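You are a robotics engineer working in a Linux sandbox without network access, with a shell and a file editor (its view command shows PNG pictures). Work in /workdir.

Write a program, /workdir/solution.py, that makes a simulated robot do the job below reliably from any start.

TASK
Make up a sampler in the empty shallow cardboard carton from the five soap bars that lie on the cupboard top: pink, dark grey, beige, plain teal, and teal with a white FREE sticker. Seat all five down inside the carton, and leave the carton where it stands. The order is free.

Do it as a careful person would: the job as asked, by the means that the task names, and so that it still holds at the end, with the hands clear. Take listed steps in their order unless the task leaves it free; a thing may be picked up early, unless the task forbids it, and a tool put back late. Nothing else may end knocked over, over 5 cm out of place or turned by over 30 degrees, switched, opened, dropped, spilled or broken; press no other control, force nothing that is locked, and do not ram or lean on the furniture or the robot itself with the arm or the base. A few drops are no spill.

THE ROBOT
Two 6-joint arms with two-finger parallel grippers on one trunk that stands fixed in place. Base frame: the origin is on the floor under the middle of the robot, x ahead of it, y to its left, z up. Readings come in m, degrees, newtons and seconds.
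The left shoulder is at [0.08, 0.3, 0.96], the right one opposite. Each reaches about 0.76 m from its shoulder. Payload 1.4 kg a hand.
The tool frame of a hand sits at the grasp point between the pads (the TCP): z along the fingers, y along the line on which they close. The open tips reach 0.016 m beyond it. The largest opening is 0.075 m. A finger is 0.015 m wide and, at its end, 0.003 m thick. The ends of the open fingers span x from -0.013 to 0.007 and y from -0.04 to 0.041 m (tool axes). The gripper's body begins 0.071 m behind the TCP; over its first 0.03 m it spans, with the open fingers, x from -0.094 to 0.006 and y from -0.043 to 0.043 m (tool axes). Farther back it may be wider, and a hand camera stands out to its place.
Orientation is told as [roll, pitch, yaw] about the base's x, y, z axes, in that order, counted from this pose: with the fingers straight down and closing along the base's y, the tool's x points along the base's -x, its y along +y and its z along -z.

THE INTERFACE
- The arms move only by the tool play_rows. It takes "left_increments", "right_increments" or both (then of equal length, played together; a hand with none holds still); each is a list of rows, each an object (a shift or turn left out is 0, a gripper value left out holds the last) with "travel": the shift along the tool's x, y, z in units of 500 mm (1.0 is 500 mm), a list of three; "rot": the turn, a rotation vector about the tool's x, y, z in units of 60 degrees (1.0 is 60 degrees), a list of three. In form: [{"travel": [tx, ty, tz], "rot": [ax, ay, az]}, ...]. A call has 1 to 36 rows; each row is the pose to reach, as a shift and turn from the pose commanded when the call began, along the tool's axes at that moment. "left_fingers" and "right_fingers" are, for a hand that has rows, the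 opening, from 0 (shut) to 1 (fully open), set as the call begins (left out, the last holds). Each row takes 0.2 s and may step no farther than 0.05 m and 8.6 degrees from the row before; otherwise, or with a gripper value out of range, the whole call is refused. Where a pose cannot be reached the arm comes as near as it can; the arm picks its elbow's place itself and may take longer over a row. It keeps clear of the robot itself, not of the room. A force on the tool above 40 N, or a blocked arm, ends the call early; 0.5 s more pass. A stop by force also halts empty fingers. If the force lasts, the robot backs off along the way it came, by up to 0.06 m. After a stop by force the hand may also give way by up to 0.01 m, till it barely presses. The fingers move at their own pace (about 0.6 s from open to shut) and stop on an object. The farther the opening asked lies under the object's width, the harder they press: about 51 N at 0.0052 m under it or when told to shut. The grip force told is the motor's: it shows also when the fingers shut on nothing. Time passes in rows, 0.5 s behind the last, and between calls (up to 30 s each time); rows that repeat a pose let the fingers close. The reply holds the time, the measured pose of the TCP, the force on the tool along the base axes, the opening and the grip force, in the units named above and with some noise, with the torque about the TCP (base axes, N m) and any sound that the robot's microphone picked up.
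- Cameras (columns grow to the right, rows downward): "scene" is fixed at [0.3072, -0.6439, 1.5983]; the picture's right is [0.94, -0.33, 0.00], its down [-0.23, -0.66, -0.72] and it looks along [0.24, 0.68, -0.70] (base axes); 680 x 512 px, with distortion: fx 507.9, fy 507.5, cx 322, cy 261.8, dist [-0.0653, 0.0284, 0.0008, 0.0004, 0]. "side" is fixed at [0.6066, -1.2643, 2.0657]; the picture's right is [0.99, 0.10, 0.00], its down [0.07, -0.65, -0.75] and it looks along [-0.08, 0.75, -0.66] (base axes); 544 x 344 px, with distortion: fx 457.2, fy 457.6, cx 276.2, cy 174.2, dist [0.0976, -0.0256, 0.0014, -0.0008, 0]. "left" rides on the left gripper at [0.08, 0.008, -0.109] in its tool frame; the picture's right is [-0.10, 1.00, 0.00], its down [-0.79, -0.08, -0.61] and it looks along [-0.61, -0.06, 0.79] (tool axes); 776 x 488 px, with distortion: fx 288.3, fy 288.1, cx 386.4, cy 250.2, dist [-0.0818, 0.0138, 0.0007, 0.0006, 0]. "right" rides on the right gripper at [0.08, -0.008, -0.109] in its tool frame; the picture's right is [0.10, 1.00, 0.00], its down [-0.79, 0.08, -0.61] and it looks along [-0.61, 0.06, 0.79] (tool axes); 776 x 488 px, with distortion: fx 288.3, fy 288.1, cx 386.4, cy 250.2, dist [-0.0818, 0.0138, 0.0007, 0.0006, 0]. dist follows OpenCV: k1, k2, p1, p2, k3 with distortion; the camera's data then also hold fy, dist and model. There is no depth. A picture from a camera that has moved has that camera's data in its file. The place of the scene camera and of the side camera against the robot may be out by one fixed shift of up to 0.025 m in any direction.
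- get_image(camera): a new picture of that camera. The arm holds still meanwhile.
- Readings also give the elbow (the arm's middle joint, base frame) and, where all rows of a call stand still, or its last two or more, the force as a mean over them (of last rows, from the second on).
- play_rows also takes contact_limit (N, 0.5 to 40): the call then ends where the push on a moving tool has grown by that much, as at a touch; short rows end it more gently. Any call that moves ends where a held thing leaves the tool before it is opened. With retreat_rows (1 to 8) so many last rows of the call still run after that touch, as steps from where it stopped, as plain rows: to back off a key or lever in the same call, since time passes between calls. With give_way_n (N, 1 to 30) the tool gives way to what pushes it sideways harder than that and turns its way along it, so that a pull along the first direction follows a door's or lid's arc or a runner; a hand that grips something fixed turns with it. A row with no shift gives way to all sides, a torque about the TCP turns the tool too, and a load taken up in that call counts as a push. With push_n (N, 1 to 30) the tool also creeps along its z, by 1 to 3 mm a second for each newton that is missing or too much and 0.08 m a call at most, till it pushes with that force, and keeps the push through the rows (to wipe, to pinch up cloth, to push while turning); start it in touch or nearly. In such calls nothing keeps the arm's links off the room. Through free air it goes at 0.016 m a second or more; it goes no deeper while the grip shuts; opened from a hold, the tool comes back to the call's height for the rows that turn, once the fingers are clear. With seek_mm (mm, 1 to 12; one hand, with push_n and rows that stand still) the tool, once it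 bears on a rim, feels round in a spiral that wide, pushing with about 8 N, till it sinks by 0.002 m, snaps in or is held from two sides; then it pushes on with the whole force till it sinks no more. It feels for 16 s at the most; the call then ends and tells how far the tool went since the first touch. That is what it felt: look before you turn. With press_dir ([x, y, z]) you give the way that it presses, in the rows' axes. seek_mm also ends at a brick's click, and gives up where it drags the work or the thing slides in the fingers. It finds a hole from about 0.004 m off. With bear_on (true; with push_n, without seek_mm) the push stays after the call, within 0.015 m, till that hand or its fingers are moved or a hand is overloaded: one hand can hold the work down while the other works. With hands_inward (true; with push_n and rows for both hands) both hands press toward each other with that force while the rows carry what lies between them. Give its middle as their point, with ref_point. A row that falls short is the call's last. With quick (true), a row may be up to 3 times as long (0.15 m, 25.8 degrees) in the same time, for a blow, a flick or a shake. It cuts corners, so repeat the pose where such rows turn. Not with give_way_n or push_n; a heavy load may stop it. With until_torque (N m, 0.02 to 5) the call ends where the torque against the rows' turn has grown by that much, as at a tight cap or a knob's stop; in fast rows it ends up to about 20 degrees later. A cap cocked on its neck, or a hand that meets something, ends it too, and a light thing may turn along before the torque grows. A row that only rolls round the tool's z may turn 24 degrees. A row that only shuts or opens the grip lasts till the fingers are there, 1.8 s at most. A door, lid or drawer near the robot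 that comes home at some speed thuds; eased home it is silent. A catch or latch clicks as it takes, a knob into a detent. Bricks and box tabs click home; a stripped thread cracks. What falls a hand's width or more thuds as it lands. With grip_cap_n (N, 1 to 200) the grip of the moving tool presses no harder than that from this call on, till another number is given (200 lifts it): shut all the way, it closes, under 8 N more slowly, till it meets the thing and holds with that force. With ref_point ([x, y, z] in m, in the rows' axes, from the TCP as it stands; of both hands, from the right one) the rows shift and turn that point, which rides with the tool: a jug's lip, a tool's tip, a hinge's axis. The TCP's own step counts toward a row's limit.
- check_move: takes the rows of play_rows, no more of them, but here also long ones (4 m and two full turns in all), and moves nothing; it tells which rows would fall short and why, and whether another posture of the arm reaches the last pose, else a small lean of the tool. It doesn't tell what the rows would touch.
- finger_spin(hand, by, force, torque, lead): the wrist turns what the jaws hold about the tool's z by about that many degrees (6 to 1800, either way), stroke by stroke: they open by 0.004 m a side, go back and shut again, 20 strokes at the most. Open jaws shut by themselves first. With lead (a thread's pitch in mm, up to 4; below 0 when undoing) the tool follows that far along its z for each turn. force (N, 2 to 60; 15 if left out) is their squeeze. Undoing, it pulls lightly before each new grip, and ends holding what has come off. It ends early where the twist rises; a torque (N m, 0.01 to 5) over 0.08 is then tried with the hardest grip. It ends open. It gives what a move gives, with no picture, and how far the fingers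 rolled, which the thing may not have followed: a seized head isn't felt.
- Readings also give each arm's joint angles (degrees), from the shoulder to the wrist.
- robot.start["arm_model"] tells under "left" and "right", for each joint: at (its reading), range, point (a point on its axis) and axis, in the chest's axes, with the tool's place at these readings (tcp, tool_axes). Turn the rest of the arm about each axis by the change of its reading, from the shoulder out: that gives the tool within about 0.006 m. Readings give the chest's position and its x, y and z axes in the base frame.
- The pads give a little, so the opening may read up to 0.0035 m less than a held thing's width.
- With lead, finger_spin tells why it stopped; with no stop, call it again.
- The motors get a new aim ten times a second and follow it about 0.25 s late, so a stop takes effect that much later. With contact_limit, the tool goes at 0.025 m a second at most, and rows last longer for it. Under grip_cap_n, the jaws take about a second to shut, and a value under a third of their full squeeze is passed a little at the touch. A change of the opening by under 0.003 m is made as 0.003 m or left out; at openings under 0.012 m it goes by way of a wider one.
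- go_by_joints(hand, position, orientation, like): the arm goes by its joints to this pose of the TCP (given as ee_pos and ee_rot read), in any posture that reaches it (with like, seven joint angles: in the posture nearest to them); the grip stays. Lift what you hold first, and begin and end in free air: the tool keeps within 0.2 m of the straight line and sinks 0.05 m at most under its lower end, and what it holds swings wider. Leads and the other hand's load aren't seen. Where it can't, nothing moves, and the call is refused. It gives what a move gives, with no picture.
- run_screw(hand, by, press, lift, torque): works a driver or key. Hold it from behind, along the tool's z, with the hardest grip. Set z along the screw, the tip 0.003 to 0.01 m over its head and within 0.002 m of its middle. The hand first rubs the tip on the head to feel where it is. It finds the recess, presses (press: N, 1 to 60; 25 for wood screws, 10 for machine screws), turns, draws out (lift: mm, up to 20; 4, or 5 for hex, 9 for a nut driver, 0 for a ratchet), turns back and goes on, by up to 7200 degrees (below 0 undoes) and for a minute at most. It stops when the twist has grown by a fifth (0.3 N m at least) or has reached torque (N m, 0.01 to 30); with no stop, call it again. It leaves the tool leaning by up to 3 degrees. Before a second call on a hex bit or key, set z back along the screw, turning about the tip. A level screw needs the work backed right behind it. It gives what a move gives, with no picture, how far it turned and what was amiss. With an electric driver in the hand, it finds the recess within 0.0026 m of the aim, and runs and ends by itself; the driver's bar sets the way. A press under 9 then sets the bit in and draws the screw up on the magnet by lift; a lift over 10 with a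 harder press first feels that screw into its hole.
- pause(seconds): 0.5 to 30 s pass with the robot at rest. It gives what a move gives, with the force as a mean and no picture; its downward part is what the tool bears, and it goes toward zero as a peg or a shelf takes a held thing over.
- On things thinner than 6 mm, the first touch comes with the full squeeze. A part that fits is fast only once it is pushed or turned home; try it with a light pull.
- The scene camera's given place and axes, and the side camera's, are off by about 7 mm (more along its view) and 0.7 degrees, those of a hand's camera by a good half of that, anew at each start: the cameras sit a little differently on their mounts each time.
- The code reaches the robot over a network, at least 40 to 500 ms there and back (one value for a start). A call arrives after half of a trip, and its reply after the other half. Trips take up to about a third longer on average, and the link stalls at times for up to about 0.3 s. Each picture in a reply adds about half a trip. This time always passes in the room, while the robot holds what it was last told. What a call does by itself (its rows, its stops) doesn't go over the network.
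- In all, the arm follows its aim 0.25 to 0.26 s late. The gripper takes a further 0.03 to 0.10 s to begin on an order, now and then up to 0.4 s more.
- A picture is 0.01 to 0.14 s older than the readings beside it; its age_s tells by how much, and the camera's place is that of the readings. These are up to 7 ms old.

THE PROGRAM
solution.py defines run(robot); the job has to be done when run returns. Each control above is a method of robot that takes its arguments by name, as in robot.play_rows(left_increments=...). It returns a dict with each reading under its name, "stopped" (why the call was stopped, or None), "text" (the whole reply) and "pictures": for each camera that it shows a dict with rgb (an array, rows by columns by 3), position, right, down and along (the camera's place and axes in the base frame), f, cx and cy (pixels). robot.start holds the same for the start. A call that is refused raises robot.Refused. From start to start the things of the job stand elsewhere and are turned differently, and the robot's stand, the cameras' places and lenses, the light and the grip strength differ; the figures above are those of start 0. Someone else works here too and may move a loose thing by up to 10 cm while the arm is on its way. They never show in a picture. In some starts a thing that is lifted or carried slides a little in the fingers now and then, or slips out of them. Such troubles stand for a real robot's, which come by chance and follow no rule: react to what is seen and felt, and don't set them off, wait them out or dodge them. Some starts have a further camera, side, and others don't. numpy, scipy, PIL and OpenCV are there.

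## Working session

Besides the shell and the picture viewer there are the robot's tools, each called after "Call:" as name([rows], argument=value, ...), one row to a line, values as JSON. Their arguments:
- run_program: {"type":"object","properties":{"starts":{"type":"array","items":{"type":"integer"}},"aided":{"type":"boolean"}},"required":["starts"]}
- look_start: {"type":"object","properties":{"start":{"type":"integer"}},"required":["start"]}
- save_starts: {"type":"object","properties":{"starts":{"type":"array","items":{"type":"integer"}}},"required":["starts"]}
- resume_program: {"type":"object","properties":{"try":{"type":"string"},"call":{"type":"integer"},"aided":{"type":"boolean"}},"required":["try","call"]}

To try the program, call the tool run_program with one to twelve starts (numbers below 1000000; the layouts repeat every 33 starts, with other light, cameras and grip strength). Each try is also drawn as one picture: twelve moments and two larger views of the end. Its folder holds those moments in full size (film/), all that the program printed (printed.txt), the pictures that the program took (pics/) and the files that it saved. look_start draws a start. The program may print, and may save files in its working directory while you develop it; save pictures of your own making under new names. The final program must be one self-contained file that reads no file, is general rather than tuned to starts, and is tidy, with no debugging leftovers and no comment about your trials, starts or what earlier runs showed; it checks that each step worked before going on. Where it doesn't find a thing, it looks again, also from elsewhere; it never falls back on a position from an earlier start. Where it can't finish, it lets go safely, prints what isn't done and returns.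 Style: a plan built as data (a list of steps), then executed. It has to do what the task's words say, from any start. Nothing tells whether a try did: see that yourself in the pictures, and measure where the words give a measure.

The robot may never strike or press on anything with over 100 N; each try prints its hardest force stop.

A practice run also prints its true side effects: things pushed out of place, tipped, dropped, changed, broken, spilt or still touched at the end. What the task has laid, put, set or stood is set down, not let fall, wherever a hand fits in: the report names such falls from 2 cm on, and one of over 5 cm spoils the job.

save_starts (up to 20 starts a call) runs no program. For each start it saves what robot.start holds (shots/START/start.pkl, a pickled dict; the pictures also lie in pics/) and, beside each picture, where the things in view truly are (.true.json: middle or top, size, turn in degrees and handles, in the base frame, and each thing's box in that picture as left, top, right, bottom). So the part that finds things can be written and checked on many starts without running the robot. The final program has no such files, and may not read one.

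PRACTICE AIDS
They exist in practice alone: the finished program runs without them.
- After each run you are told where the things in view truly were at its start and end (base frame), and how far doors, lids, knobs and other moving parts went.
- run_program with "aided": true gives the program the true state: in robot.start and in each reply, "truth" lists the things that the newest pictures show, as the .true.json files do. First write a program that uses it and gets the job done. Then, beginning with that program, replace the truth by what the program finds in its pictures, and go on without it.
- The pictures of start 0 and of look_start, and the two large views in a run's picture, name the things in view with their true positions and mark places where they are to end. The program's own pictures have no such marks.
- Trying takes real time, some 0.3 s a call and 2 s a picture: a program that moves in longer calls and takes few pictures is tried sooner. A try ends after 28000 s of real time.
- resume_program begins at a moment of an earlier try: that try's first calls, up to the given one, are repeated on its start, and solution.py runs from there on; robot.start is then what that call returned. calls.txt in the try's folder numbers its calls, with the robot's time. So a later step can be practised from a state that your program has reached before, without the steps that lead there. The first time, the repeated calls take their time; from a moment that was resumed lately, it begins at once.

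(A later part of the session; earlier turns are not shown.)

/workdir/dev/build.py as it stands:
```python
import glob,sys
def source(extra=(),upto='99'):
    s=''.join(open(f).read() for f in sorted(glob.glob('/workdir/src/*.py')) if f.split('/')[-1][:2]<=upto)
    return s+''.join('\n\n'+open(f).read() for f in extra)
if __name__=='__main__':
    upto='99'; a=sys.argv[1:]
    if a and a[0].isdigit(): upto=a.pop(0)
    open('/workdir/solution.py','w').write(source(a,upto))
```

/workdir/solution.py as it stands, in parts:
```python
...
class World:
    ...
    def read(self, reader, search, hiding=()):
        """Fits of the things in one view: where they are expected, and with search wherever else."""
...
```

Call:
run_program(starts=[165,182,168,169,181,186,187,198], aided=true)

```text
start 165: the program ran to its end; ended at 939 s after 410 calls; force stops 0; side effects: none; picture: runs/034_start165/film.png
truly, at the start (base frame, m): soap bar middle [0.476, 0.223, 0.87], turned 94.0 degrees; soap carton middle [0.67, 0.019, 0.891], turned 8.0 degrees; soap bar middle [0.494, -0.327, 0.87], turned -94.0 degrees; soap bar middle [0.586, 0.347, 0.87], turned 12.0 degrees; soap bar middle [0.726, 0.278, 0.87], turned -88.0 degrees; stickered soap bar middle [0.606, -0.298, 0.87], turned 69.0 degrees; right cupboard door middle [0.431, -0.424, 0.67], turned to 0.0 degrees (shut 0.0, open 108.0); left cupboard door middle [0.431, 0.124, 0.67], turned to 0.0 degrees (shut 0.0, open 108.0); kitchen scale tare button middle [0.514, -0.565, 0.879], slid to -0.0 (shut 0.0, open 0.002); kitchen scale middle [0.6, -0.51, 0.869], turned -90.0 degrees; rubber stamp middle [0.802, -0.35, 0.899], turned -90.0 degrees
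truly, at the end (base frame, m): soap bar middle [0.757, 0.027, 0.874], turned 96.0 degrees; soap carton middle [0.67, 0.019, 0.891], turned 8.0 degrees; soap bar middle [0.623, 0.018, 0.874], turned 98.0 degrees; soap bar middle [0.694, 0.023, 0.874], turned -82.0 degrees; soap bar middle [0.621, 0.02, 0.895], turned -83.0 degrees; stickered soap bar middle [0.685, 0.017, 0.895], turned -85.0 degrees; kitchen scale tare button middle [0.514, -0.565, 0.879], slid to -0.0 (shut 0.0, open 0.002); kitchen scale middle [0.6, -0.51, 0.869], turned -90.0 degrees; right cupboard door middle [0.431, -0.424, 0.67], turned to 0.0 degrees (shut 0.0, open 108.0)
truly, parts that move: right cupboard door turns from 0 (shut) to 108 (open) degrees: 0 at the start, 0 to 0 on the way, 0 at the end; left cupboard door turns from 0 (shut) to 108 (open) degrees: 0 at the start, 0 to 0 on the way, 0 at the end; kitchen scale tare button slides from 0 (shut) to 2 (open) mm: -0 at the start, -0 to -0 on the way, -0 at the end
All five bars are seated in the carton.

start 182: the program ran to its end; ended at 663 s after 384 calls; force stops 0; side effects: none; picture: runs/034_start182/film.png
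truly, at the start (base frame, m): soap bar middle [0.529, 0.18, 0.87], turned 4.0 degrees; soap carton middle [0.69, -0.073, 0.891], turned -20.0 degrees; soap bar middle [0.534, -0.373, 0.87], turned -133.0 degrees; soap bar middle [0.491, 0.311, 0.87], turned 29.0 degrees; soap bar middle [0.698, 0.254, 0.87], turned 136.0 degrees; stickered soap bar middle [0.534, -0.261, 0.87], turned -2.0 degrees; right cupboard door middle [0.431, -0.474, 0.67], turned to 0.0 degrees (shut 0.0, open 108.0); left cupboard door middle [0.431, 0.074, 0.67], turned to 0.0 degrees (shut 0.0, open 108.0); kitchen scale middle [0.6, -0.56, 0.869], turned -90.0 degrees; kitchen scale tare button middle [0.514, -0.615, 0.879], slid to -0.0 (shut 0.0, open 0.002); rubber stamp middle [0.802, -0.4, 0.899], turned -90.0 degrees
truly, at the end (base frame, m): soap bar middle [0.639, -0.046, 0.874], turned 69.0 degrees; soap carton middle [0.691, -0.073, 0.891], turned -20.0 degrees; soap bar middle [0.772, -0.101, 0.874], turned -117.0 degrees; soap bar middle [0.722, -0.081, 0.895], turned 58.0 degrees; soap bar middle [0.642, -0.053, 0.895], turned -125.0 degrees; stickered soap bar middle [0.71, -0.078, 0.874], turned 62.0 degrees; kitchen scale tare button middle [0.514, -0.615, 0.879], slid to -0.0 (shut 0.0, open 0.002); kitchen scale middle [0.6, -0.56, 0.869], turned -90.0 degrees
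truly, parts that move: right cupboard door turns from 0 (shut) to 108 (open) degrees: 0 at the start, 0 to 0 on the way, 0 at the end; left cupboard door turns from 0 (shut) to 108 (open) degrees: 0 at the start, 0 to 0 on the way, 0 at the end; kitchen scale tare button slides from 0 (shut) to 2 (open) mm: -0 at the start, -0 to -0 on the way, -0 at the end
All five bars are seated in the carton.

start 168: the program ran to its end; ended at 630 s after 278 calls; force stops 0; side effects: none; picture: runs/034_start168/film.png
truly, at the start (base frame, m): soap bar middle [0.529, 0.178, 0.87], turned -31.0 degrees; soap carton middle [0.623, -0.024, 0.891], turned 10.0 degrees; soap bar middle [0.447, -0.351, 0.87], turned -107.0 degrees; soap bar middle [0.545, 0.29, 0.87], turned 5.0 degrees; soap bar middle [0.66, 0.196, 0.87], turned -78.0 degrees; stickered soap bar middle [0.439, -0.224, 0.87], turned -173.0 degrees; right cupboard door middle [0.381, -0.474, 0.67], turned to 0.0 degrees (shut 0.0, open 108.0); left cupboard door middle [0.381, 0.074, 0.67], turned to 0.0 degrees (shut 0.0, open 108.0); kitchen scale tare button middle [0.464, -0.615, 0.879], slid to -0.0 (shut 0.0, open 0.002); kitchen scale middle [0.55, -0.56, 0.869], turned -90.0 degrees
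truly, at the end (base frame, m): soap bar middle [0.709, -0.01, 0.874], turned -82.0 degrees; soap carton middle [0.624, -0.024, 0.891], turned 10.0 degrees; soap bar middle [0.642, -0.031, 0.874], turned 100.0 degrees; soap bar middle [0.564, -0.044, 0.874], turned -79.0 degrees; soap bar middle [0.561, -0.037, 0.895], turned -80.0 degrees; stickered soap bar middle [0.668, -0.032, 0.895], turned -171.0 degrees; kitchen scale tare button middle [0.464, -0.615, 0.879], slid to -0.0 (shut 0.0, open 0.002); kitchen scale middle [0.55, -0.56, 0.869], turned -90.0 degrees; right cupboard door middle [0.381, -0.474, 0.67], turned to 0.0 degrees (shut 0.0, open 108.0)
truly, parts that move: right cupboard door turns from 0 (shut) to 108 (open) degrees: 0 at the start, 0 to 0 on the way, 0 at the end; left cupboard door turns from 0 (shut) to 108 (open) degrees: 0 at the start, 0 to 0 on the way, 0 at the end; kitchen scale tare button slides from 0 (shut) to 2 (open) mm: -0 at the start, -0 to -0 on the way, -0 at the end
All five bars are seated in the carton.

start 169: the program ran to its end; ended at 571 s after 306 calls; force stops 0; side effects: none; picture: runs/034_start169/film.png
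truly, at the start (base frame, m): soap bar middle [0.482, 0.171, 0.87], turned 71.0 degrees; soap carton middle [0.624, -0.063, 0.891], turned 165.0 degrees; soap bar middle [0.653, -0.36, 0.87], turned 3.0 degrees; soap bar middle [0.608, 0.279, 0.87], turned 90.0 degrees; soap bar middle [0.71, 0.127, 0.87], turned -86.0 degrees; stickered soap bar middle [0.49, -0.322, 0.87], turned 82.0 degrees; right cupboard door middle [0.431, -0.474, 0.67], turned to 0.0 degrees (shut 0.0, open 108.0); left cupboard door middle [0.431, 0.074, 0.67], turned to 0.0 degrees (shut 0.0, open 108.0); kitchen scale middle [0.6, -0.56, 0.869], turned -90.0 degrees; kitchen scale tare button middle [0.514, -0.615, 0.879], slid to -0.0 (shut 0.0, open 0.002); rubber stamp middle [0.802, -0.4, 0.899], turned -90.0 degrees
truly, at the end (base frame, m): soap bar middle [0.709, -0.084, 0.874], turned 78.0 degrees; soap carton middle [0.624, -0.063, 0.891], turned 165.0 degrees; soap bar middle [0.637, -0.064, 0.874], turned 75.0 degrees; soap bar middle [0.688, -0.078, 0.895], turned -121.0 degrees; soap bar middle [0.583, -0.032, 0.895], turned -15.0 degrees; stickered soap bar middle [0.557, -0.039, 0.874], turned 75.0 degrees; kitchen scale tare button middle [0.514, -0.615, 0.879], slid to -0.0 (shut 0.0, open 0.002); kitchen scale middle [0.6, -0.56, 0.869], turned -90.0 degrees
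truly, parts that move: right cupboard door turns from 0 (shut) to 108 (open) degrees: 0 at the start, 0 to 0 on the way, 0 at the end; left cupboard door turns from 0 (shut) to 108 (open) degrees: 0 at the start, 0 to 0 on the way, 0 at the end; kitchen scale tare button slides from 0 (shut) to 2 (open) mm: -0 at the start, -0 to -0 on the way, -0 at the end
All five bars are seated in the carton.

start 181: the program ran to its end; ended at 569 s after 281 calls; force stops 0; side effects: none; picture: runs/034_start181/film.png
truly, at the start (base frame, m): soap bar middle [0.535, 0.272, 0.87], turned -156.0 degrees; soap carton middle [0.629, 0.046, 0.891], turned -47.0 degrees; soap bar middle [0.654, -0.289, 0.87], turned 32.0 degrees; soap bar middle [0.523, 0.391, 0.87], turned 5.0 degrees; soap bar middle [0.685, 0.27, 0.87], turned 137.0 degrees; stickered soap bar middle [0.505, -0.267, 0.87], turned -105.0 degrees; right cupboard door middle [0.431, -0.374, 0.67], turned to 0.0 degrees (shut 0.0, open 108.0); kitchen scale tare button middle [0.514, -0.515, 0.879], slid to -0.0 (shut 0.0, open 0.002); left cupboard door middle [0.431, 0.174, 0.67], turned to 0.0 degrees (shut 0.0, open 108.0); kitchen scale middle [0.6, -0.46, 0.869], turned -90.0 degrees; rubber stamp middle [0.802, -0.3, 0.899], turned -90.0 degrees
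truly, at the end (base frame, m): soap bar middle [0.686, -0.025, 0.874], turned -138.0 degrees; soap carton middle [0.629, 0.046, 0.891], turned -47.0 degrees; soap bar middle [0.587, 0.094, 0.895], turned 43.0 degrees; soap bar middle [0.641, 0.029, 0.874], turned 37.0 degrees; soap bar middle [0.668, 0.007, 0.895], turned -167.0 degrees; stickered soap bar middle [0.588, 0.093, 0.874], turned -137.0 degrees; kitchen scale tare button middle [0.514, -0.515, 0.879], slid to -0.0 (shut 0.0, open 0.002); kitchen scale middle [0.6, -0.46, 0.869], turned -90.0 degrees
truly, parts that move: right cupboard door turns from 0 (shut) to 108 (open) degrees: 0 at the start, 0 to 0 on the way, 0 at the end; kitchen scale tare button slides from 0 (shut) to 2 (open) mm: -0 at the start, -0 to -0 on the way, -0 at the end; left cupboard door turns from 0 (shut) to 108 (open) degrees: 0 at the start, 0 to 0 on the way, 0 at the end
All five bars are seated in the carton.

start 186: the program ran to its end; ended at 577 s after 252 calls; force stops 0; side effects: none; picture: runs/034_start186/film.png
truly, at the start (base frame, m): soap bar middle [0.542, 0.23, 0.87], turned -5.0 degrees; soap carton middle [0.651, 0.021, 0.891], turned -163.0 degrees; soap bar middle [0.495, -0.325, 0.87], turned 44.0 degrees; soap bar middle [0.51, 0.344, 0.87], turned -34.0 degrees; soap bar middle [0.737, 0.355, 0.87], turned 9.0 degrees; stickered soap bar middle [0.544, -0.186, 0.87], turned 20.0 degrees; right cupboard door middle [0.431, -0.424, 0.67], turned to 0.0 degrees (shut 0.0, open 108.0); left cupboard door middle [0.431, 0.124, 0.67], turned to 0.0 degrees (shut 0.0, open 108.0); kitchen scale tare button middle [0.514, -0.565, 0.879], slid to -0.0 (shut 0.0, open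 0.002); kitchen scale middle [0.6, -0.51, 0.869], turned -90.0 degrees; rubber stamp middle [0.802, -0.35, 0.899], turned -90.0 degrees
truly, at the end (base frame, m): soap bar middle [0.728, 0.047, 0.874], turned -67.0 degrees; soap carton middle [0.651, 0.021, 0.891], turned -163.0 degrees; soap bar middle [0.608, -0.009, 0.895], turned 32.0 degrees; soap bar middle [0.666, 0.015, 0.874], turned -73.0 degrees; soap bar middle [0.59, -0.005, 0.874], turned -74.0 degrees; stickered soap bar middle [0.697, 0.033, 0.895], turned -61.0 degrees; kitchen scale tare button middle [0.514, -0.565, 0.879], slid to -0.0 (shut 0.0, open 0.002); kitchen scale middle [0.6, -0.51, 0.869], turned -90.0 degrees
truly, parts that move: right cupboard door turns from 0 (shut) to 108 (open) degrees: 0 at the start, 0 to 0 on the way, 0 at the end; left cupboard door turns from 0 (shut) to 108 (open) degrees: 0 at the start, 0 to 0 on the way, 0 at the end; kitchen scale tare button slides from 0 (shut) to 2 (open) mm: -0 at the start, -0 to -0 on the way, -0 at the end
All five bars are seated in the carton.

start 187: the program ran to its end; ended at 463 s after 246 calls; force stops 0; side effects: none; picture: runs/034_start187/film.png
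truly, at the start (base frame, m): soap bar middle [0.485, 0.091, 0.87], turned 108.0 degrees; soap carton middle [0.639, -0.019, 0.891], turned -94.0 degrees; soap bar middle [0.546, -0.342, 0.87], turned 164.0 degrees; soap bar middle [0.55, 0.292, 0.87], turned 150.0 degrees; soap bar middle [0.79, 0.23, 0.87], turned 20.0 degrees; stickered soap bar middle [0.53, -0.25, 0.87], turned 0.0 degrees; right cupboard door middle [0.431, -0.474, 0.67], turned to 0.0 degrees (shut 0.0, open 108.0); left cupboard door middle [0.431, 0.074, 0.67], turned to 0.0 degrees (shut 0.0, open 108.0); kitchen scale middle [0.6, -0.56, 0.869], turned -90.0 degrees; kitchen scale tare button middle [0.514, -0.615, 0.879], slid to -0.0 (shut 0.0, open 0.002); rubber stamp middle [0.802, -0.4, 0.899], turned -90.0 degrees
truly, at the end (base frame, m): soap bar middle [0.644, 0.042, 0.895], turned 161.0 degrees; soap carton middle [0.639, -0.019, 0.891], turned -94.0 degrees; soap bar middle [0.641, -0.014, 0.874], turned 177.0 degrees; soap bar middle [0.655, 0.05, 0.874], turned 176.0 degrees; soap bar middle [0.638, -0.045, 0.895], turned -19.0 degrees; stickered soap bar middle [0.643, -0.095, 0.874], turned -3.0 degrees; kitchen scale tare button middle [0.514, -0.615, 0.879], slid to -0.0 (shut 0.0, open 0.002); kitchen scale middle [0.6, -0.56, 0.869], turned -90.0 degrees
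truly, parts that move: right cupboard door turns from 0 (shut) to 108 (open) degrees: 0 at the start, 0 to 0 on the way, 0 at the end; left cupboard door turns from 0 (shut) to 108 (open) degrees: 0 at the start, 0 to 0 on the way, 0 at the end; kitchen scale tare button slides from 0 (shut) to 2 (open) mm: -0 at the start, -0 to -0 on the way, -0 at the end
All five bars are seated in the carton.

start 198: the program ran to its end; ended at 801 s after 436 calls; force stops 0; side effects: none; picture: runs/034_start198/film.png
truly, at the start (base frame, m): soap bar middle [0.476, 0.223, 0.87], turned 94.0 degrees; soap carton middle [0.67, 0.019, 0.891], turned 8.0 degrees; soap bar middle [0.494, -0.327, 0.87], turned -94.0 degrees; soap bar middle [0.586, 0.347, 0.87], turned 12.0 degrees; soap bar middle [0.726, 0.278, 0.87], turned -88.0 degrees; stickered soap bar middle [0.606, -0.298, 0.87], turned 69.0 degrees; right cupboard door middle [0.431, -0.424, 0.67], turned to 0.0 degrees (shut 0.0, open 108.0); left cupboard door middle [0.431, 0.124, 0.67], turned to 0.0 degrees (shut 0.0, open 108.0); kitchen scale tare button middle [0.514, -0.565, 0.879], slid to -0.0 (shut 0.0, open 0.002); kitchen scale middle [0.6, -0.51, 0.869], turned -90.0 degrees; rubber stamp middle [0.802, -0.35, 0.899], turned -90.0 degrees
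truly, at the end (base frame, m): soap bar middle [0.761, 0.04, 0.874], turned 93.0 degrees; soap carton middle [0.671, 0.019, 0.891], turned 8.0 degrees; soap bar middle [0.623, 0.003, 0.874], turned -83.0 degrees; soap bar middle [0.691, 0.024, 0.874], turned -84.0 degrees; soap bar middle [0.609, 0.006, 0.895], turned -52.0 degrees; stickered soap bar middle [0.693, 0.021, 0.895], turned -53.0 degrees; kitchen scale tare button middle [0.514, -0.565, 0.879], slid to -0.0 (shut 0.0, open 0.002); kitchen scale middle [0.6, -0.51, 0.869], turned -90.0 degrees; right cupboard door middle [0.431, -0.424, 0.67], turned to 0.0 degrees (shut 0.0, open 108.0)
truly, parts that move: right cupboard door turns from 0 (shut) to 108 (open) degrees: 0 at the start, 0 to 0 on the way, 0 at the end; left cupboard door turns from 0 (shut) to 108 (open) degrees: 0 at the start, 0 to 0 on the way, 0 at the end; kitchen scale tare button slides from 0 (shut) to 2 (open) mm: -0 at the start, -0 to -0 on the way, -0 at the end
All five bars are seated in the carton.
```

```bash
cd /workdir/dev && python3 build.py && cd /workdir && wc solution.py && python3 -c "import ast;ast.parse(open('solution.py').read());print('ok')" && grep -nE 'open\(|pickle|truth|import |start[0-9]|TODO|XXX|debug' solution.py | head -40; cp -r /workdir/src /tmp/src_v9
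```

```text
 1928 12138 99534 solution.py
ok
8:import contextlib
9:import functools
10:import itertools
11:from collections import namedtuple
13:import cv2
14:import numpy as np
15:from scipy.spatial.transform import Rotation
129:    """Kinematics of one arm, with the errors between its readings and the truth."""
186:        """How far the joints stay within their range, as read and in truth (radians)."""
```

```bash
cd /workdir && sed -n 1,520p solution.py
```

```text
"""Pack five soap bars into the shallow carton, flat and in two layers.

The hand cameras find the bars (by their labels) and the carton (by its outline), and every
picture also refines a model of each arm's errors. From what has been seen a plan is built as a
list of steps. The steps are executed and checked one by one, and the plan is built anew
whenever the world turns out to differ from it.
"""
import contextlib
import functools
import itertools
from collections import namedtuple

import cv2
import numpy as np
from scipy.spatial.transform import Rotation

NAMES = ("pink", "dark grey", "beige", "plain teal", "stickered teal")
TOP = 0.86                                    # height of the cupboard top
BAR = np.array([0.0575, 0.0305, 0.0105])      # half sizes
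CARTON = np.array([0.131, 0.079, 0.030])
WALL = 0.003
FLOOR, RIM = TOP + WALL, TOP + 2 * CARTON[2]
OPEN = 0.075
UP = np.array([0.0, 0.0, 1.0])


# ---------------------------------------------------------------------------------- geometry

def rigid(turn=(0, 0, 0), shift=(0, 0, 0)):
    """4 x 4 pose (or a stack of them) from a rotation vector and a shift."""
    turn, shift = np.broadcast_arrays(np.array(turn, float), np.array(shift, float))
    pose = np.zeros(turn.shape[:-1] + (4, 4))
    pose[..., :3, :3] = Rotation.from_rotvec(turn.reshape(-1, 3).copy()).as_matrix().reshape(turn.shape + (3,))
    pose[..., :3, 3], pose[..., 3, 3] = shift, 1
    return pose


def screw(x):
    return rigid(x[:3], x[3:])


def unscrew(pose):
    return np.r_[Rotation.from_matrix(pose[:3, :3]).as_rotvec(), pose[:3, 3]]


def inv(pose):
    return np.linalg.inv(pose)


def put(pose, points):
    """Points given in the frame of pose, told in the frame that pose is given in."""
    return points @ np.swapaxes(pose[..., :3, :3], -1, -2) + pose[..., None, :3, 3]


def adjoint(pose):
    turn, shift = pose[:3, :3], pose[:3, 3]
    return np.block([[turn, np.zeros((3, 3))], [np.cross(shift, turn.T).T, turn]])


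def flat(x, y, z, yaw):
    return rigid((0, 0, yaw), (x, y, z))


def yaw_of(pose):
    return np.arctan2(pose[..., 1, 0], pose[..., 0, 0])


def shifted(pose, by):
    return rigid(shift=by) @ pose


def blend(a, b, share):
    """Poses on the straight way from a to b."""
    share = np.asarray(share, float)[..., None]
    pose = a @ rigid(share * unscrew(inv(a) @ b)[:3])
    pose[..., :3, 3] = a[:3, 3] + share * (b[:3, 3] - a[:3, 3])
    return pose


def apart(a, b):
    """Distance and angle between two poses."""
    step = unscrew(inv(a) @ b)
    return np.linalg.norm(step[3:]), np.linalg.norm(step[:3])


def gap(a, b):
    return np.linalg.norm(a[:3, 3] - b[:3, 3])


def aligned(pose, like):
    """The pose of a box, or that with its other end foremost, whichever is nearer to the given one."""
    return pose @ rigid(np.pi * UP * (pose[:3, 0] @ like[:3, 0] < 0))


def differ(a, b, distance, degrees):
    """Whether two poses of a bar or of the carton differ by more than that, either end foremost."""
    return not np.all(np.less(apart(aligned(a, b), b), (distance, np.radians(degrees))))


def lies_flat(pose):
    return pose[2, 2] > 0.99


def lattice(*axes):
    return np.stack(np.meshgrid(*axes, indexing="ij"), -1).reshape(-1, len(axes))


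def corners(half):
    return lattice(*[(-h, h) for h in half])


def half_of(name):
    return CARTON if name == "carton" else BAR


def solids_of(name, pose):
    """A thing as a list of boxes (pose, half sizes)."""
    if name != "carton":
        return [(pose, BAR)]
    walls = []
    for axis, sign in itertools.product((0, 1), (-1, 1)):
        half, middle = CARTON.copy(), np.zeros(3)
        half[axis], middle[axis] = WALL / 2, sign * (CARTON[axis] - WALL / 2)
        walls.append((pose @ rigid(shift=middle), half))
    return walls


class Arm:
    """Kinematics of one arm, with the errors between its readings and the truth."""

    AXES = np.array([[0, 0, 1], [0, 1, 0], [0, 1, 0], [0, 1, 0], [1, 0, 0], [0, 0, 1]], float)
    LINKS = np.array([[0.02, 0, 0], [0, 0, 0.264], [-0.06, 0, 0.245], [0, 0, 0.074],
                      [0, 0, 0], [0.044, 0, 0.1663]])
    LOW = np.radians([-100, -80, 31, -84, -80, -112])
    HIGH = np.radians([100, 110, 165, 84, 80, 112])
    # Spread of the errors: base (turn, shift), joint zeros, camera mount (turn, shift).
    SPREAD = np.r_[[0.015] * 3, [0.012] * 3, np.radians([1, 1.5, 1.5, 4, 4, 4]),
                   [0.006] * 3, [0.004] * 3]

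    def __init__(self, name, start):
        self.name, self.side = name, 1 if name == "left" else -1
        self.foot = np.array([0.06, 0.3 * self.side, start["chest position"][2]])
        self.mount = inv(self.reading(start)) @ camera_pose(start["pictures"][name])
        self.base, self.zeros, self.seat = np.eye(4), np.zeros(6), np.eye(4)

    def reading(self, reply):
        turn = Rotation.from_euler("xyz", reply[self.name + "_ee_rot"], degrees=True)
        return rigid(turn.as_rotvec(), reply[self.name + "_ee_pos"]) @ rigid((0, np.pi, 0))

    def frames(self, joints):
        frames = [rigid(shift=self.foot)]
        for turn, link in zip(rigid(self.AXES * joints[:, None]), rigid(shift=self.LINKS)):
            frames.append(frames[-1] @ turn @ link)
        return frames

    def invert(self, pose):
        """Joint angles of the ideal arm; out of reach, the elbow comes out straight."""
        turn = pose[..., :3, :3]
        wrist = pose[..., :3, 3] - turn @ self.LINKS[5] - self.foot
        swing = np.arctan2(wrist[..., 1], wrist[..., 0])
        cos, sin = np.cos(swing)[..., None], np.sin(swing)[..., None]
        ahead = cos * turn[..., 0, :] + sin * turn[..., 1, :]
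        across = cos * turn[..., 1, :] - sin * turn[..., 0, :]
        pitch = np.arctan2(ahead[..., 2], turn[..., 2, 2]) % (2 * np.pi)
        out = np.hypot(wrist[..., 0], wrist[..., 1]) - self.LINKS[0, 0] - self.LINKS[3, 2] * np.sin(pitch)
        up = wrist[..., 2] - self.LINKS[3, 2] * np.cos(pitch)
        upper, fore = np.linalg.norm(self.LINKS[1:3], axis=1)
        bend = np.arccos(np.clip((out**2 + up**2 - upper**2 - fore**2) / (2 * upper * fore), -1, 1))
        shoulder = np.arctan2(out, up) - np.arctan2(fore * np.sin(bend), upper + fore * np.cos(bend))
        elbow = bend - np.arctan2(self.LINKS[2, 0], self.LINKS[2, 2])
        return np.stack([swing, shoulder, elbow, pitch - shoulder - elbow,
                         -np.arcsin(np.clip(across[..., 2], -1, 1)),
                         np.arctan2(across[..., 0], across[..., 1])], -1)

    def tool(self, joints):
        """Where the tool truly is at these joint readings."""
        return self.base @ self.frames(joints + self.zeros)[-1]

    def camera(self, joints):
        return self.tool(joints) @ self.mount @ self.seat

    def joints_for(self, pose):
        return self.invert(inv(self.base) @ pose) - self.zeros

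    def slack(self, pose):
        """How far the joints stay within their range, as read and in truth (radians)."""
        joints = self.joints_for(pose)
        return np.min([np.minimum(q - self.LOW, self.HIGH - q).min(-1)
                       for q in (joints, joints + self.zeros)], axis=0)


def camera_pose(picture):
    axes = np.column_stack([picture["right"], picture["down"], picture["along"]])
    return rigid(Rotation.from_matrix(axes).as_rotvec(), picture["position"])


def hand_pose(point, heading, lean=0.0, tilt=0.0):
    """Tool pose whose fingers point down, leant towards heading and tilted sideways."""
    heading, lean, tilt = (np.asarray(a, float)[..., None] for a in (heading, lean, tilt))
    x, y, z = np.eye(3)
    return rigid(heading * z, point) @ rigid(tilt * x) @ rigid((np.pi - lean) * y)


# ------------------------------------------------------------------------------------ vision

# The open gripper's outline as its own camera sees it (left hand, tool frame, mm).
OUTLINE = (
    [(6.9, -39.2, 10.8), (6.9, -44.5, -16.1), (7.0, -60.9, -54.8), (7.1, -60.9, -62.4)],
    [(5.9, -60.8, -63.3), (-41.5, -61.3, -62.8)],
    [(5.6, -37.5, 13.6), (-1.2, -37.6, 15.8), (-9.6, -37.5, 12.4), (-48.6, -37.6, -44.0)],
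    [(-0.6, -19.2, -71.1), (-1.3, 1.0, -70.8)],
    [(7.0, 2.5, -74.4), (6.9, 2.2, -67.7)],
    [(7.5, 4.6, -65.3), (7.2, 26.4, -65.1)],
    [(5.8, 37.5, 13.1), (-1.0, 37.5, 16.0), (-11.3, 37.3, 10.1), (-40.3, 37.7, -32.2)],
    [(7.0, 39.4, 10.6), (7.4, 44.3, -16.7), (6.8, 59.2, -51.0), (6.4, 59.7, -71.1)])
# One finger in slices from tip to root: tool z, least tool x, thickness.
FINGER = np.array([[0.016, -0.003, 0.003], [0.012, -0.011, 0.003], [-0.016, -0.030, 0.0075],
                   [-0.044, -0.050, 0.019], [-0.055, -0.090, 0.0235], [-0.071, -0.094, 0.0235]])
FINGER_EDGE = 0.007                           # greatest tool x of a finger

# The wrapper's print (bar frame, mm): white shapes, the brand's letters, the sticker.
WHITE = (
    [(-28.3, 20.4), (-18.1, 20.4), (-13.5, 15.5), (-15.9, 13.8), (-18.2, 15.6), (-18.2, 5.3),
     (-27.9, 5.3), (-27.9, 15.5), (-30.0, 13.7), (-32.4, 15.5)],
    [(-5.4, 19.9), (8.0, 19.8), (8.7, 5.1), (-4.9, 5.0)],
    [(19.8, 20.0), (24.2, 20.0), (24.2, 11.3), (29.0, 9.1), (28.0, 5.8), (20.0, 8.7)],
    [(-57, -11.8), (57, -12.0), (57, -22.3), (-57, -22.3)])
BRAND = (
    [(-25, -1.9), (-27.6, -0.7), (-30.2, -2.2), (-24.8, -5.8), (-27.4, -7.3), (-30.5, -6)],
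    [(-22, -0.8), (-22, -6), (-19.1, -7.4), (-16.1, -6), (-16.1, -0.8)],
    [(-12.9, -0.8), (-8.7, -1), (-6.9, -4.2), (-8.7, -7.2), (-12.9, -7.3), (-12.9, -0.8)],
    [(-4.1, -0.9), (0, -1.1), (1.9, -4.2), (0, -7.2), (-4.1, -7.4), (-4.1, -0.9)],
    [(4.9, -0.9), (4.9, -7.4), (9.9, -7.5)],
    [(15.1, -0.9), (17.9, -2.1), (17.9, -6.3), (15.1, -7.6), (12.3, -6.2), (12.3, -2.1), (15.1, -0.9)],
    [(20.7, -1), (23, -7.4), (25.5, -1.3), (28, -7.5), (30.4, -1.1)])
# On its back (left, bottom, right, top): the bar code's patch and stripes, then lines of text.
BACK_PRINT = ((-16.5, 2.3, 16.5, 25.2), (-14.3, 8.5, 14, 23), (-37.5, 15, -28, 21), (-40, 7.5, -25.5, 12),
              (21, 17.3, 43, 21), (21, 12, 43, 15.7), (23, 6.7, 41, 10.2),
              (-39, -16.6, 39, -14), (-42, -20.4, 42, -17.8), (-34, -24.2, 34, -21.6))
FRONT, BACK = "front", "back"
LABEL_Z, LABEL_HALF = 0.010, np.array([0.045, 0.025])
# Tint of each wrapper against its white: log(red / green), log(green / blue).
TINTS = {"pink": (0.36, -0.18), "dark grey": (-0.08, -0.12), "beige": (0.08, 0.32), "teal": (-0.7, 0.03)}

# How a held bar may shift between the pads (turn, shift in its own frame), and where to seek it then.
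HOLD_SPREAD = np.array([0.02, 0.1, 0.02, 0.01, 0.001, 0.004])
SLIDES = rigid([(0, turn, 0) for turn in (0, 0.2, -0.2, 0, 0, 0)],
               [(0, 0, 0)] * 3 + [(0.012, 0, 0), (-0.012, 0, 0), (0, 0, -0.01)])

CELL = 0.0025                                 # top view of the work area
PLAN_ORIGIN, PLAN_SHAPE = np.array([0.2, -0.7]), (320, 560)
PLAN = (lattice(*map(np.arange, PLAN_SHAPE)) * CELL + PLAN_ORIGIN).reshape(PLAN_SHAPE + (2,))

# What a picture says about a pose: its normal equations there, how well it matched, and with what.
Fit = namedtuple("Fit", "pose hessian gradient quality name face", defaults=(None, None))


def blur(image, across, down=None):
    return cv2.GaussianBlur(image, (0, 0), sigmaX=across, sigmaY=down or across)


def sample(image, uv):
    uv = np.float32(uv)
    return cv2.remap(image, uv[..., 0], uv[..., 1], cv2.INTER_LINEAR)


@functools.lru_cache(maxsize=100)
def label_image(face, blur_x, blur_y):
    """Layers of the print at 0.5 mm a pixel: white shapes, lettering, sticker, the sort's own word."""
    def layer(shapes=(), strokes=()):
        image = np.zeros((257, 481), np.uint8)
        shapes, strokes = ([np.int32((np.array(p) + (60, 32)) * 64) for p in group] for group in (shapes, strokes))
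        cv2.fillPoly(image, shapes, 1, shift=4)
        cv2.polylines(image, strokes, False, 1, 6, shift=4)
        return np.float32(image[::2, ::2])

    def box(left, bottom, right, top):
        return layer([[(left, bottom), (right, bottom), (right, top), (left, top)]])

    if face == BACK:
        patch, stripes, word, weight, *lines = (box(*part) for part in BACK_PRINT)
        layers = [patch - 0.8 * stripes, sum(lines), patch, word + 0.5 * weight]
    else:
        white = layer(WHITE)
        small_print = (0.7 * box(-43.6, -20.1, -31.2, -13.7) + 0.3 * box(-5.4, -18.6, 23.7, -15.6)
                       + 0.5 * box(29.4, -18.8, 43.7, -15.0))
        sticker = np.maximum(white, box(-0.4, 2.7, 36.0, 18.5)) - white - 0.9 * box(7, 5.2, 28.5, 16)
        layers = [white - small_print, layer(strokes=BRAND), sticker, box(-31.2, -20.2, -12.1, -13.8)]
    return blur(np.dstack(layers), blur_x, blur_y)


def label_at(face, xy, blur_xy):
    image = label_image(face, *np.maximum(np.round(blur_xy / 0.00025), 1) / 2)
    return sample(image, (xy + (0.060, 0.032)) / 0.0005)


@functools.lru_cache(maxsize=None)
def label_patterns(face):
    """For every tenth degree: the yaw, the white print as a top view shows it, and the label's extent."""
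    offsets, patterns = lattice(*[np.arange(-20, 21) * CELL] * 2).reshape(41, 41, 2), []
    for yaw in np.radians(np.arange(0, 360, 10)):
        xy = offsets @ flat(0, 0, 0, yaw)[:2, :2]
        window = np.float32((abs(xy) < LABEL_HALF - 0.002).all(2))
        pattern = (label_at(face, xy, np.full(2, 0.0025)) - label_at(face, xy, np.full(2, 0.01)))[..., 0] * window
        patterns.append((yaw, pattern / np.linalg.norm(pattern), window))
    return patterns


def in_sight(eye, points, solids):
    """Which points no solid hides from the eye."""
    clear = np.ones(points.shape[:-1], bool)
    for pose, half in solids:
        origin = put(inv(pose), eye[None])[0]
        ray = put(inv(pose), points) - origin + 1e-9
        near, far = (-half - origin) / ray, (half - origin) / ray
        enter, leave = np.minimum(near, far).max(-1), np.maximum(near, far).min(-1)
        clear &= (enter > leave) | (enter > 1) | (leave < 0)
    return clear


def finger_points(width):
    """Corner points of the slices of both fingers, shaped (2, slices, 4, 3)."""
    one = np.array([[(x, width / 2 + y, z) for x in (back, FINGER_EDGE) for y in (0, thick)]
                    for z, back, thick in FINGER])
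    return np.array([one, one * (1, -1, 1)])


def along_edges(edges, spacing):
    """Points and unit tangents along straight edges."""
    points, tangents = [], []
    for a, b in edges:
        length = np.linalg.norm(b - a)
        count = max(2, int(length / spacing))
        points.append(a + np.outer((np.arange(count) + 0.5) / count, b - a))
        tangents.append(np.tile((b - a) / length, (count, 1)))
    return np.vstack(points), np.vstack(tangents)


def descend(measure, pose, scales, spread=(0.06, 0.012)):
    """Gauss-Newton on a pose from coarse to fine, loosely held to where it began."""
    prior, begin, fit = np.diag(np.repeat(spread, 3) ** -2.0), inv(pose), None
    for scale in scales:
        fit = measure(pose, scale)
        if fit is None:
            break
        pose = pose @ screw(-np.linalg.solve(fit.hessian + prior, fit.gradient + prior @ unscrew(begin @ pose)))
    return fit


class View:
    """One picture of a hand camera."""

    def __init__(self, arm, picture, width):
        self.arm, self.width, self.rgb = arm, width, picture["rgb"]
        self.joints = arm.invert(camera_pose(picture) @ inv(arm.mount))
        self.focal = np.array([picture["f"], picture.get("fy", picture["f"])])
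        self.centre = np.array([picture["cx"], picture["cy"]]) - 0.5
        self.lens = picture.get("dist", [0] * 5)
        self.wobble, self.sightings, self.pose = np.eye(4), [], None
        self.locate()

    def locate(self):
        self.pose = self.arm.camera(self.joints) @ self.wobble

    def pixels(self, points):
        """Where points of the camera's frame show in the picture."""
        k1, k2, p1, p2, k3 = self.lens
        x, y = np.moveaxis(points[..., :2] / np.maximum(points[..., 2:], 1e-3), -1, 0)
        r = np.minimum(x * x + y * y, 6)
        gain = 1 + r * (k1 + r * (k2 + r * k3))
        bent = np.stack([x * gain + 2 * p1 * x * y + p2 * (r + 2 * x * x),
                         y * gain + 2 * p2 * x * y + p1 * (r + 2 * y * y)], -1)
        return np.clip(bent * self.focal + self.centre, -9999, 9999)

    def project(self, points, pose=np.eye(4)):
        return self.pixels(put(inv(self.pose) @ pose, points))


class Reader:
    """Finds bars and the carton in one view."""

    def __init__(self, view):
        self.view = view
        colour = np.float32(view.rgb)
        self.white, self.soft = colour.min(2) - 0.4 * colour.max(2), blur(colour, 0.7)
        self.tint = -np.diff(np.log(blur(colour, 1.0) + 10), axis=2)
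        rows, columns = self.white.shape
        fingers = view.pixels(put(inv(view.arm.mount @ view.arm.seat), finger_points(view.width)))
        hand = np.zeros((rows, columns), np.uint8)
        body = np.vstack([fingers[:, -1].reshape(-1, 2), [(columns / 3, rows), (columns / 1.5, rows)]])
        for part in (*fingers, body):
            cv2.fillConvexPoly(hand, cv2.convexHull(np.int32(part.reshape(-1, 2))), 1)
        self.tint -= np.median(self.tint[hand > 0], axis=0)           # the gripper is neutral grey
        self.free = np.float32(cv2.dilate(hand, np.ones((11, 11), np.uint8)) == 0)

    def visible(self, points, solids):
        """Which points (base frame) are in the picture and behind neither hand nor solids."""
        return (sample(self.free, self.view.project(points)) > 0.99) & in_sight(self.view.pose[:3, 3], points, solids)

    def laid_out(self, image, plane, grid=PLAN, steepness=0.35):
        """The image at the points of a grid in a plane, and where that is worth anything."""
        points, eye = np.dstack([grid, np.zeros(grid.shape[:2])]), (inv(plane) @ self.view.pose)[:3, 3]
        uv, steep = self.view.project(points, plane), eye[2] > steepness * np.linalg.norm(points - eye, axis=2)
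        return sample(image, uv), steep & (sample(self.free, uv) > 0.99)

    def label_seeds(self, face, plane, grid=PLAN):
        """Where the picture looks like a label in this plane: scores and poses of the bar, best first."""
        plan, valid = self.laid_out(self.white, plane, grid)
        weight = np.float32(valid)
        plan = (blur(plan * weight, 0.8) / (blur(weight, 0.8) + 1e-3)
                - blur(plan * weight, 4) / (blur(weight, 4) + 1e-3)) * weight
        left, top, width, height = cv2.boundingRect(np.uint8(valid))
        if min(width, height) < 20:
            return []
        plan, grid = (whole[top:top + height, left:left + width] for whole in (plan, grid))
        yaws, scores = zip(*[(yaw, cv2.filter2D(plan, -1, pattern) / np.sqrt(cv2.filter2D(plan**2 + 4, -1, window)))
                             for yaw, pattern, window in label_patterns(face)])
        best, which = np.max(scores, 0), np.argmax(scores, 0)
        peaks = map(tuple, np.argwhere((best == cv2.dilate(best, np.ones((9, 9)))) & (best > 0.42)))
        return [(best[at], plane @ flat(*grid[at], -LABEL_Z, yaws[which[at]]))
                for at in sorted(peaks, key=lambda at: -best[at])[:10]]

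    def fit_bar(self, face, pose, solids):
        fit = descend(lambda at, scale: self.match_label(face, at, scale / 1000, solids), pose,
                      (5, 5, 4, 3, 3, 2, 2, 1, 1, 0.5, 0.5, 0.5))
        return fit if fit and fit.quality > (0.8 if face == FRONT else 0.75) else None

    def fit_held(self, face, grip):
        """The tool in the frame of the bar that it holds, given what it was; None if that does not show."""
        tool = self.view.pose @ inv(self.view.arm.mount @ self.view.arm.seat)
        for slide in SLIDES:
            fit = self.fit_bar(face, tool @ inv(grip) @ slide, [])
            if fit:
                prior, off = np.diag(HOLD_SPREAD**-2), unscrew(grip @ inv(tool) @ fit.pose)
                step = np.linalg.solve(fit.hessian / 4 + prior, fit.gradient / 4 + prior @ off)
                return inv(fit.pose @ screw(-step)) @ tool
        return None

    def match_label(self, face, pose, smooth, solids):
        """Compare the picture with the print of a bar at this pose."""
        eye = (inv(pose) @ self.view.pose)[:3, 3]
        cross = self.view.project(np.array([[0, 0, LABEL_Z], [1e-3, 0, LABEL_Z], [0, 1e-3, LABEL_Z]]), pose)
        footprint = 1e-3 * np.linalg.norm(np.linalg.pinv(cross[1:] - cross[0]), axis=0)
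        if eye[2] < LABEL_Z + 0.01 or not 1e-4 < footprint.max() < 0.005:
            return None
        step = np.clip(max(footprint.min(), smooth / 2), 0.0006, 0.002)
        xs, ys = (np.arange(-int(h / step), int(h / step) + 1) * step for h in LABEL_HALF)
        points = lattice(xs, ys, [LABEL_Z]).reshape(len(xs), len(ys), 3)
        seen = self.visible(put(pose, points), solids)
        if seen.mean() < 0.4:
            return None
        uv, layers = self.view.project(points, pose), label_at(face, points[..., :2], footprint)
        white, printed = sample(self.white, uv), seen & (layers[..., 0] > 0.6)
        if printed.any():
            glare = np.float32(white > 1.2 * np.percentile(white[printed], 40) + 5)
            seen &= blur(glare, 0.003 / step) < 0.08 + 30 * smooth**1.2
        if seen.mean() < 0.35:
            return None
        weight = np.float32(seen)[..., None]
        stack = np.dstack([white, layers, weight]) * weight
        fine, coarse = (blur(stack, s / step) for s in (smooth, smooth + 0.009))
        stack = fine[..., :5] / (fine[..., 5:] + 1e-3) - coarse[..., :5] / (coarse[..., 5:] + 1e-3)
        shown, basis, trust = stack[seen][:, 0], stack[seen][:, 1:], 1.0
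        for _ in range(3):
            solver = np.linalg.solve((basis.T * trust) @ basis + np.eye(4) * 0.05, basis.T * trust)
            gains = solver @ shown
            misfit = shown - basis @ gains
            noise = max(1.48 * np.median(abs(misfit)), 0.04 * abs(gains[0]), 0.4)
            trust = 1 / (1 + (misfit / (2.4 * noise)) ** 2)
        if gains[0] < 3:
            return None
        slope = np.dstack(np.gradient(stack @ np.r_[1, gains] / 2, step))[seen]
        rays = points[seen] - eye
        slope = np.c_[slope, -(slope * rays[:, :2]).sum(1) / rays[:, 2]]
        change = np.c_[np.cross(points[seen], slope), slope]
        change -= basis @ (solver @ change)
        weighted = change.T * trust * step**2 / (16 * np.prod(np.hypot(footprint, smooth)) + 2e-5) / noise**2
        quality = min(np.corrcoef(shown, basis @ gains)[0, 1], 0.72 + 0.33 * seen.mean())
        return Fit(pose, weighted @ change, weighted @ misfit, quality,
                   self.name_bar(face, sample(self.tint, uv)[seen], layers[seen], gains), face)

    @staticmethod
    def name_bar(face, tint, layers, gains):
        """Which bar this is; just "teal" where the sticker's place is hidden."""
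        body = np.median(tint[abs(layers).sum(1) < 0.3], axis=0) if (abs(layers).sum(1) < 0.3).any() else 0
        name = min(TINTS, key=lambda n: min(np.linalg.norm(body - np.multiply(TINTS[n], k)) for k in (0.5, 1)))
        if name == "teal" and face == FRONT and (abs(layers[:, 2]) > 0.2).mean() > 0.03:
            return "stickered teal" if gains[2] > 0.35 * gains[0] else "plain teal"
        return name

    def carton_votes(self):
        """Top view: above zero under cardboard, below zero on anything else, zero if unseen."""
        red, yellow = np.moveaxis(self.tint, 2, 0)
        card = np.where((red > 0.1) & (yellow > 0), np.clip((yellow - 0.19) / 0.12, 0, 1) - 0.4, -0.1)
        low, high = (self.laid_out(card, rigid(shift=z * UP), steepness=0.25) for z in (TOP, RIM))
        return np.minimum(low[0], high[0]) * (low[1] & high[1])

    def fit_carton(self, pose, solids):
        def measure(at, reach):
            eye = (inv(at) @ self.view.pose)[:3, 3]
            ends = corners(CARTON)
            outline = [(a, b) for a, b in itertools.combinations(ends, 2)
                       if (a != b).sum() == 1 and ((np.sign(a) * eye > CARTON) & (a == b)).sum() == 1]
            points, tangents = along_edges(outline, 0.005)
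            seen = self.visible(put(at, points)[None], solids)[0]
            return match_edges(self.view, self.soft, at, points[seen], tangents[seen], reach,
                               self.tint[..., 1], self.free) if seen.sum() > 25 else None

        fits = (descend(measure, pose, (6, 5, 4, 3, 3, 3), (0.01, 0.004)),
                descend(measure, pose, (14, 12, 8, 8, 5, 4, 3, 3, 3)))
        near, far = (fit.quality if fit and fit.quality > 0.65 else 0 for fit in fits)
        return fits[int(far > near + 0.15)]._replace(name="carton") if near or far else None


def edge_frames(view, pose, points, tangents):
    """Pixels of edge points, their normals in the picture, and how the pixels move with the points."""
    uv = view.project(points, pose)
    moves = np.stack([(view.project(points + axis * 1e-4, pose) - uv) / 1e-4 for axis in np.eye(3)], -1)
    normals = np.einsum("nij,nj->ni", moves, tangents)[:, ::-1] * (1, -1)
    return uv, normals / (np.linalg.norm(normals, axis=1, keepdims=True) + 1e-9), moves
```

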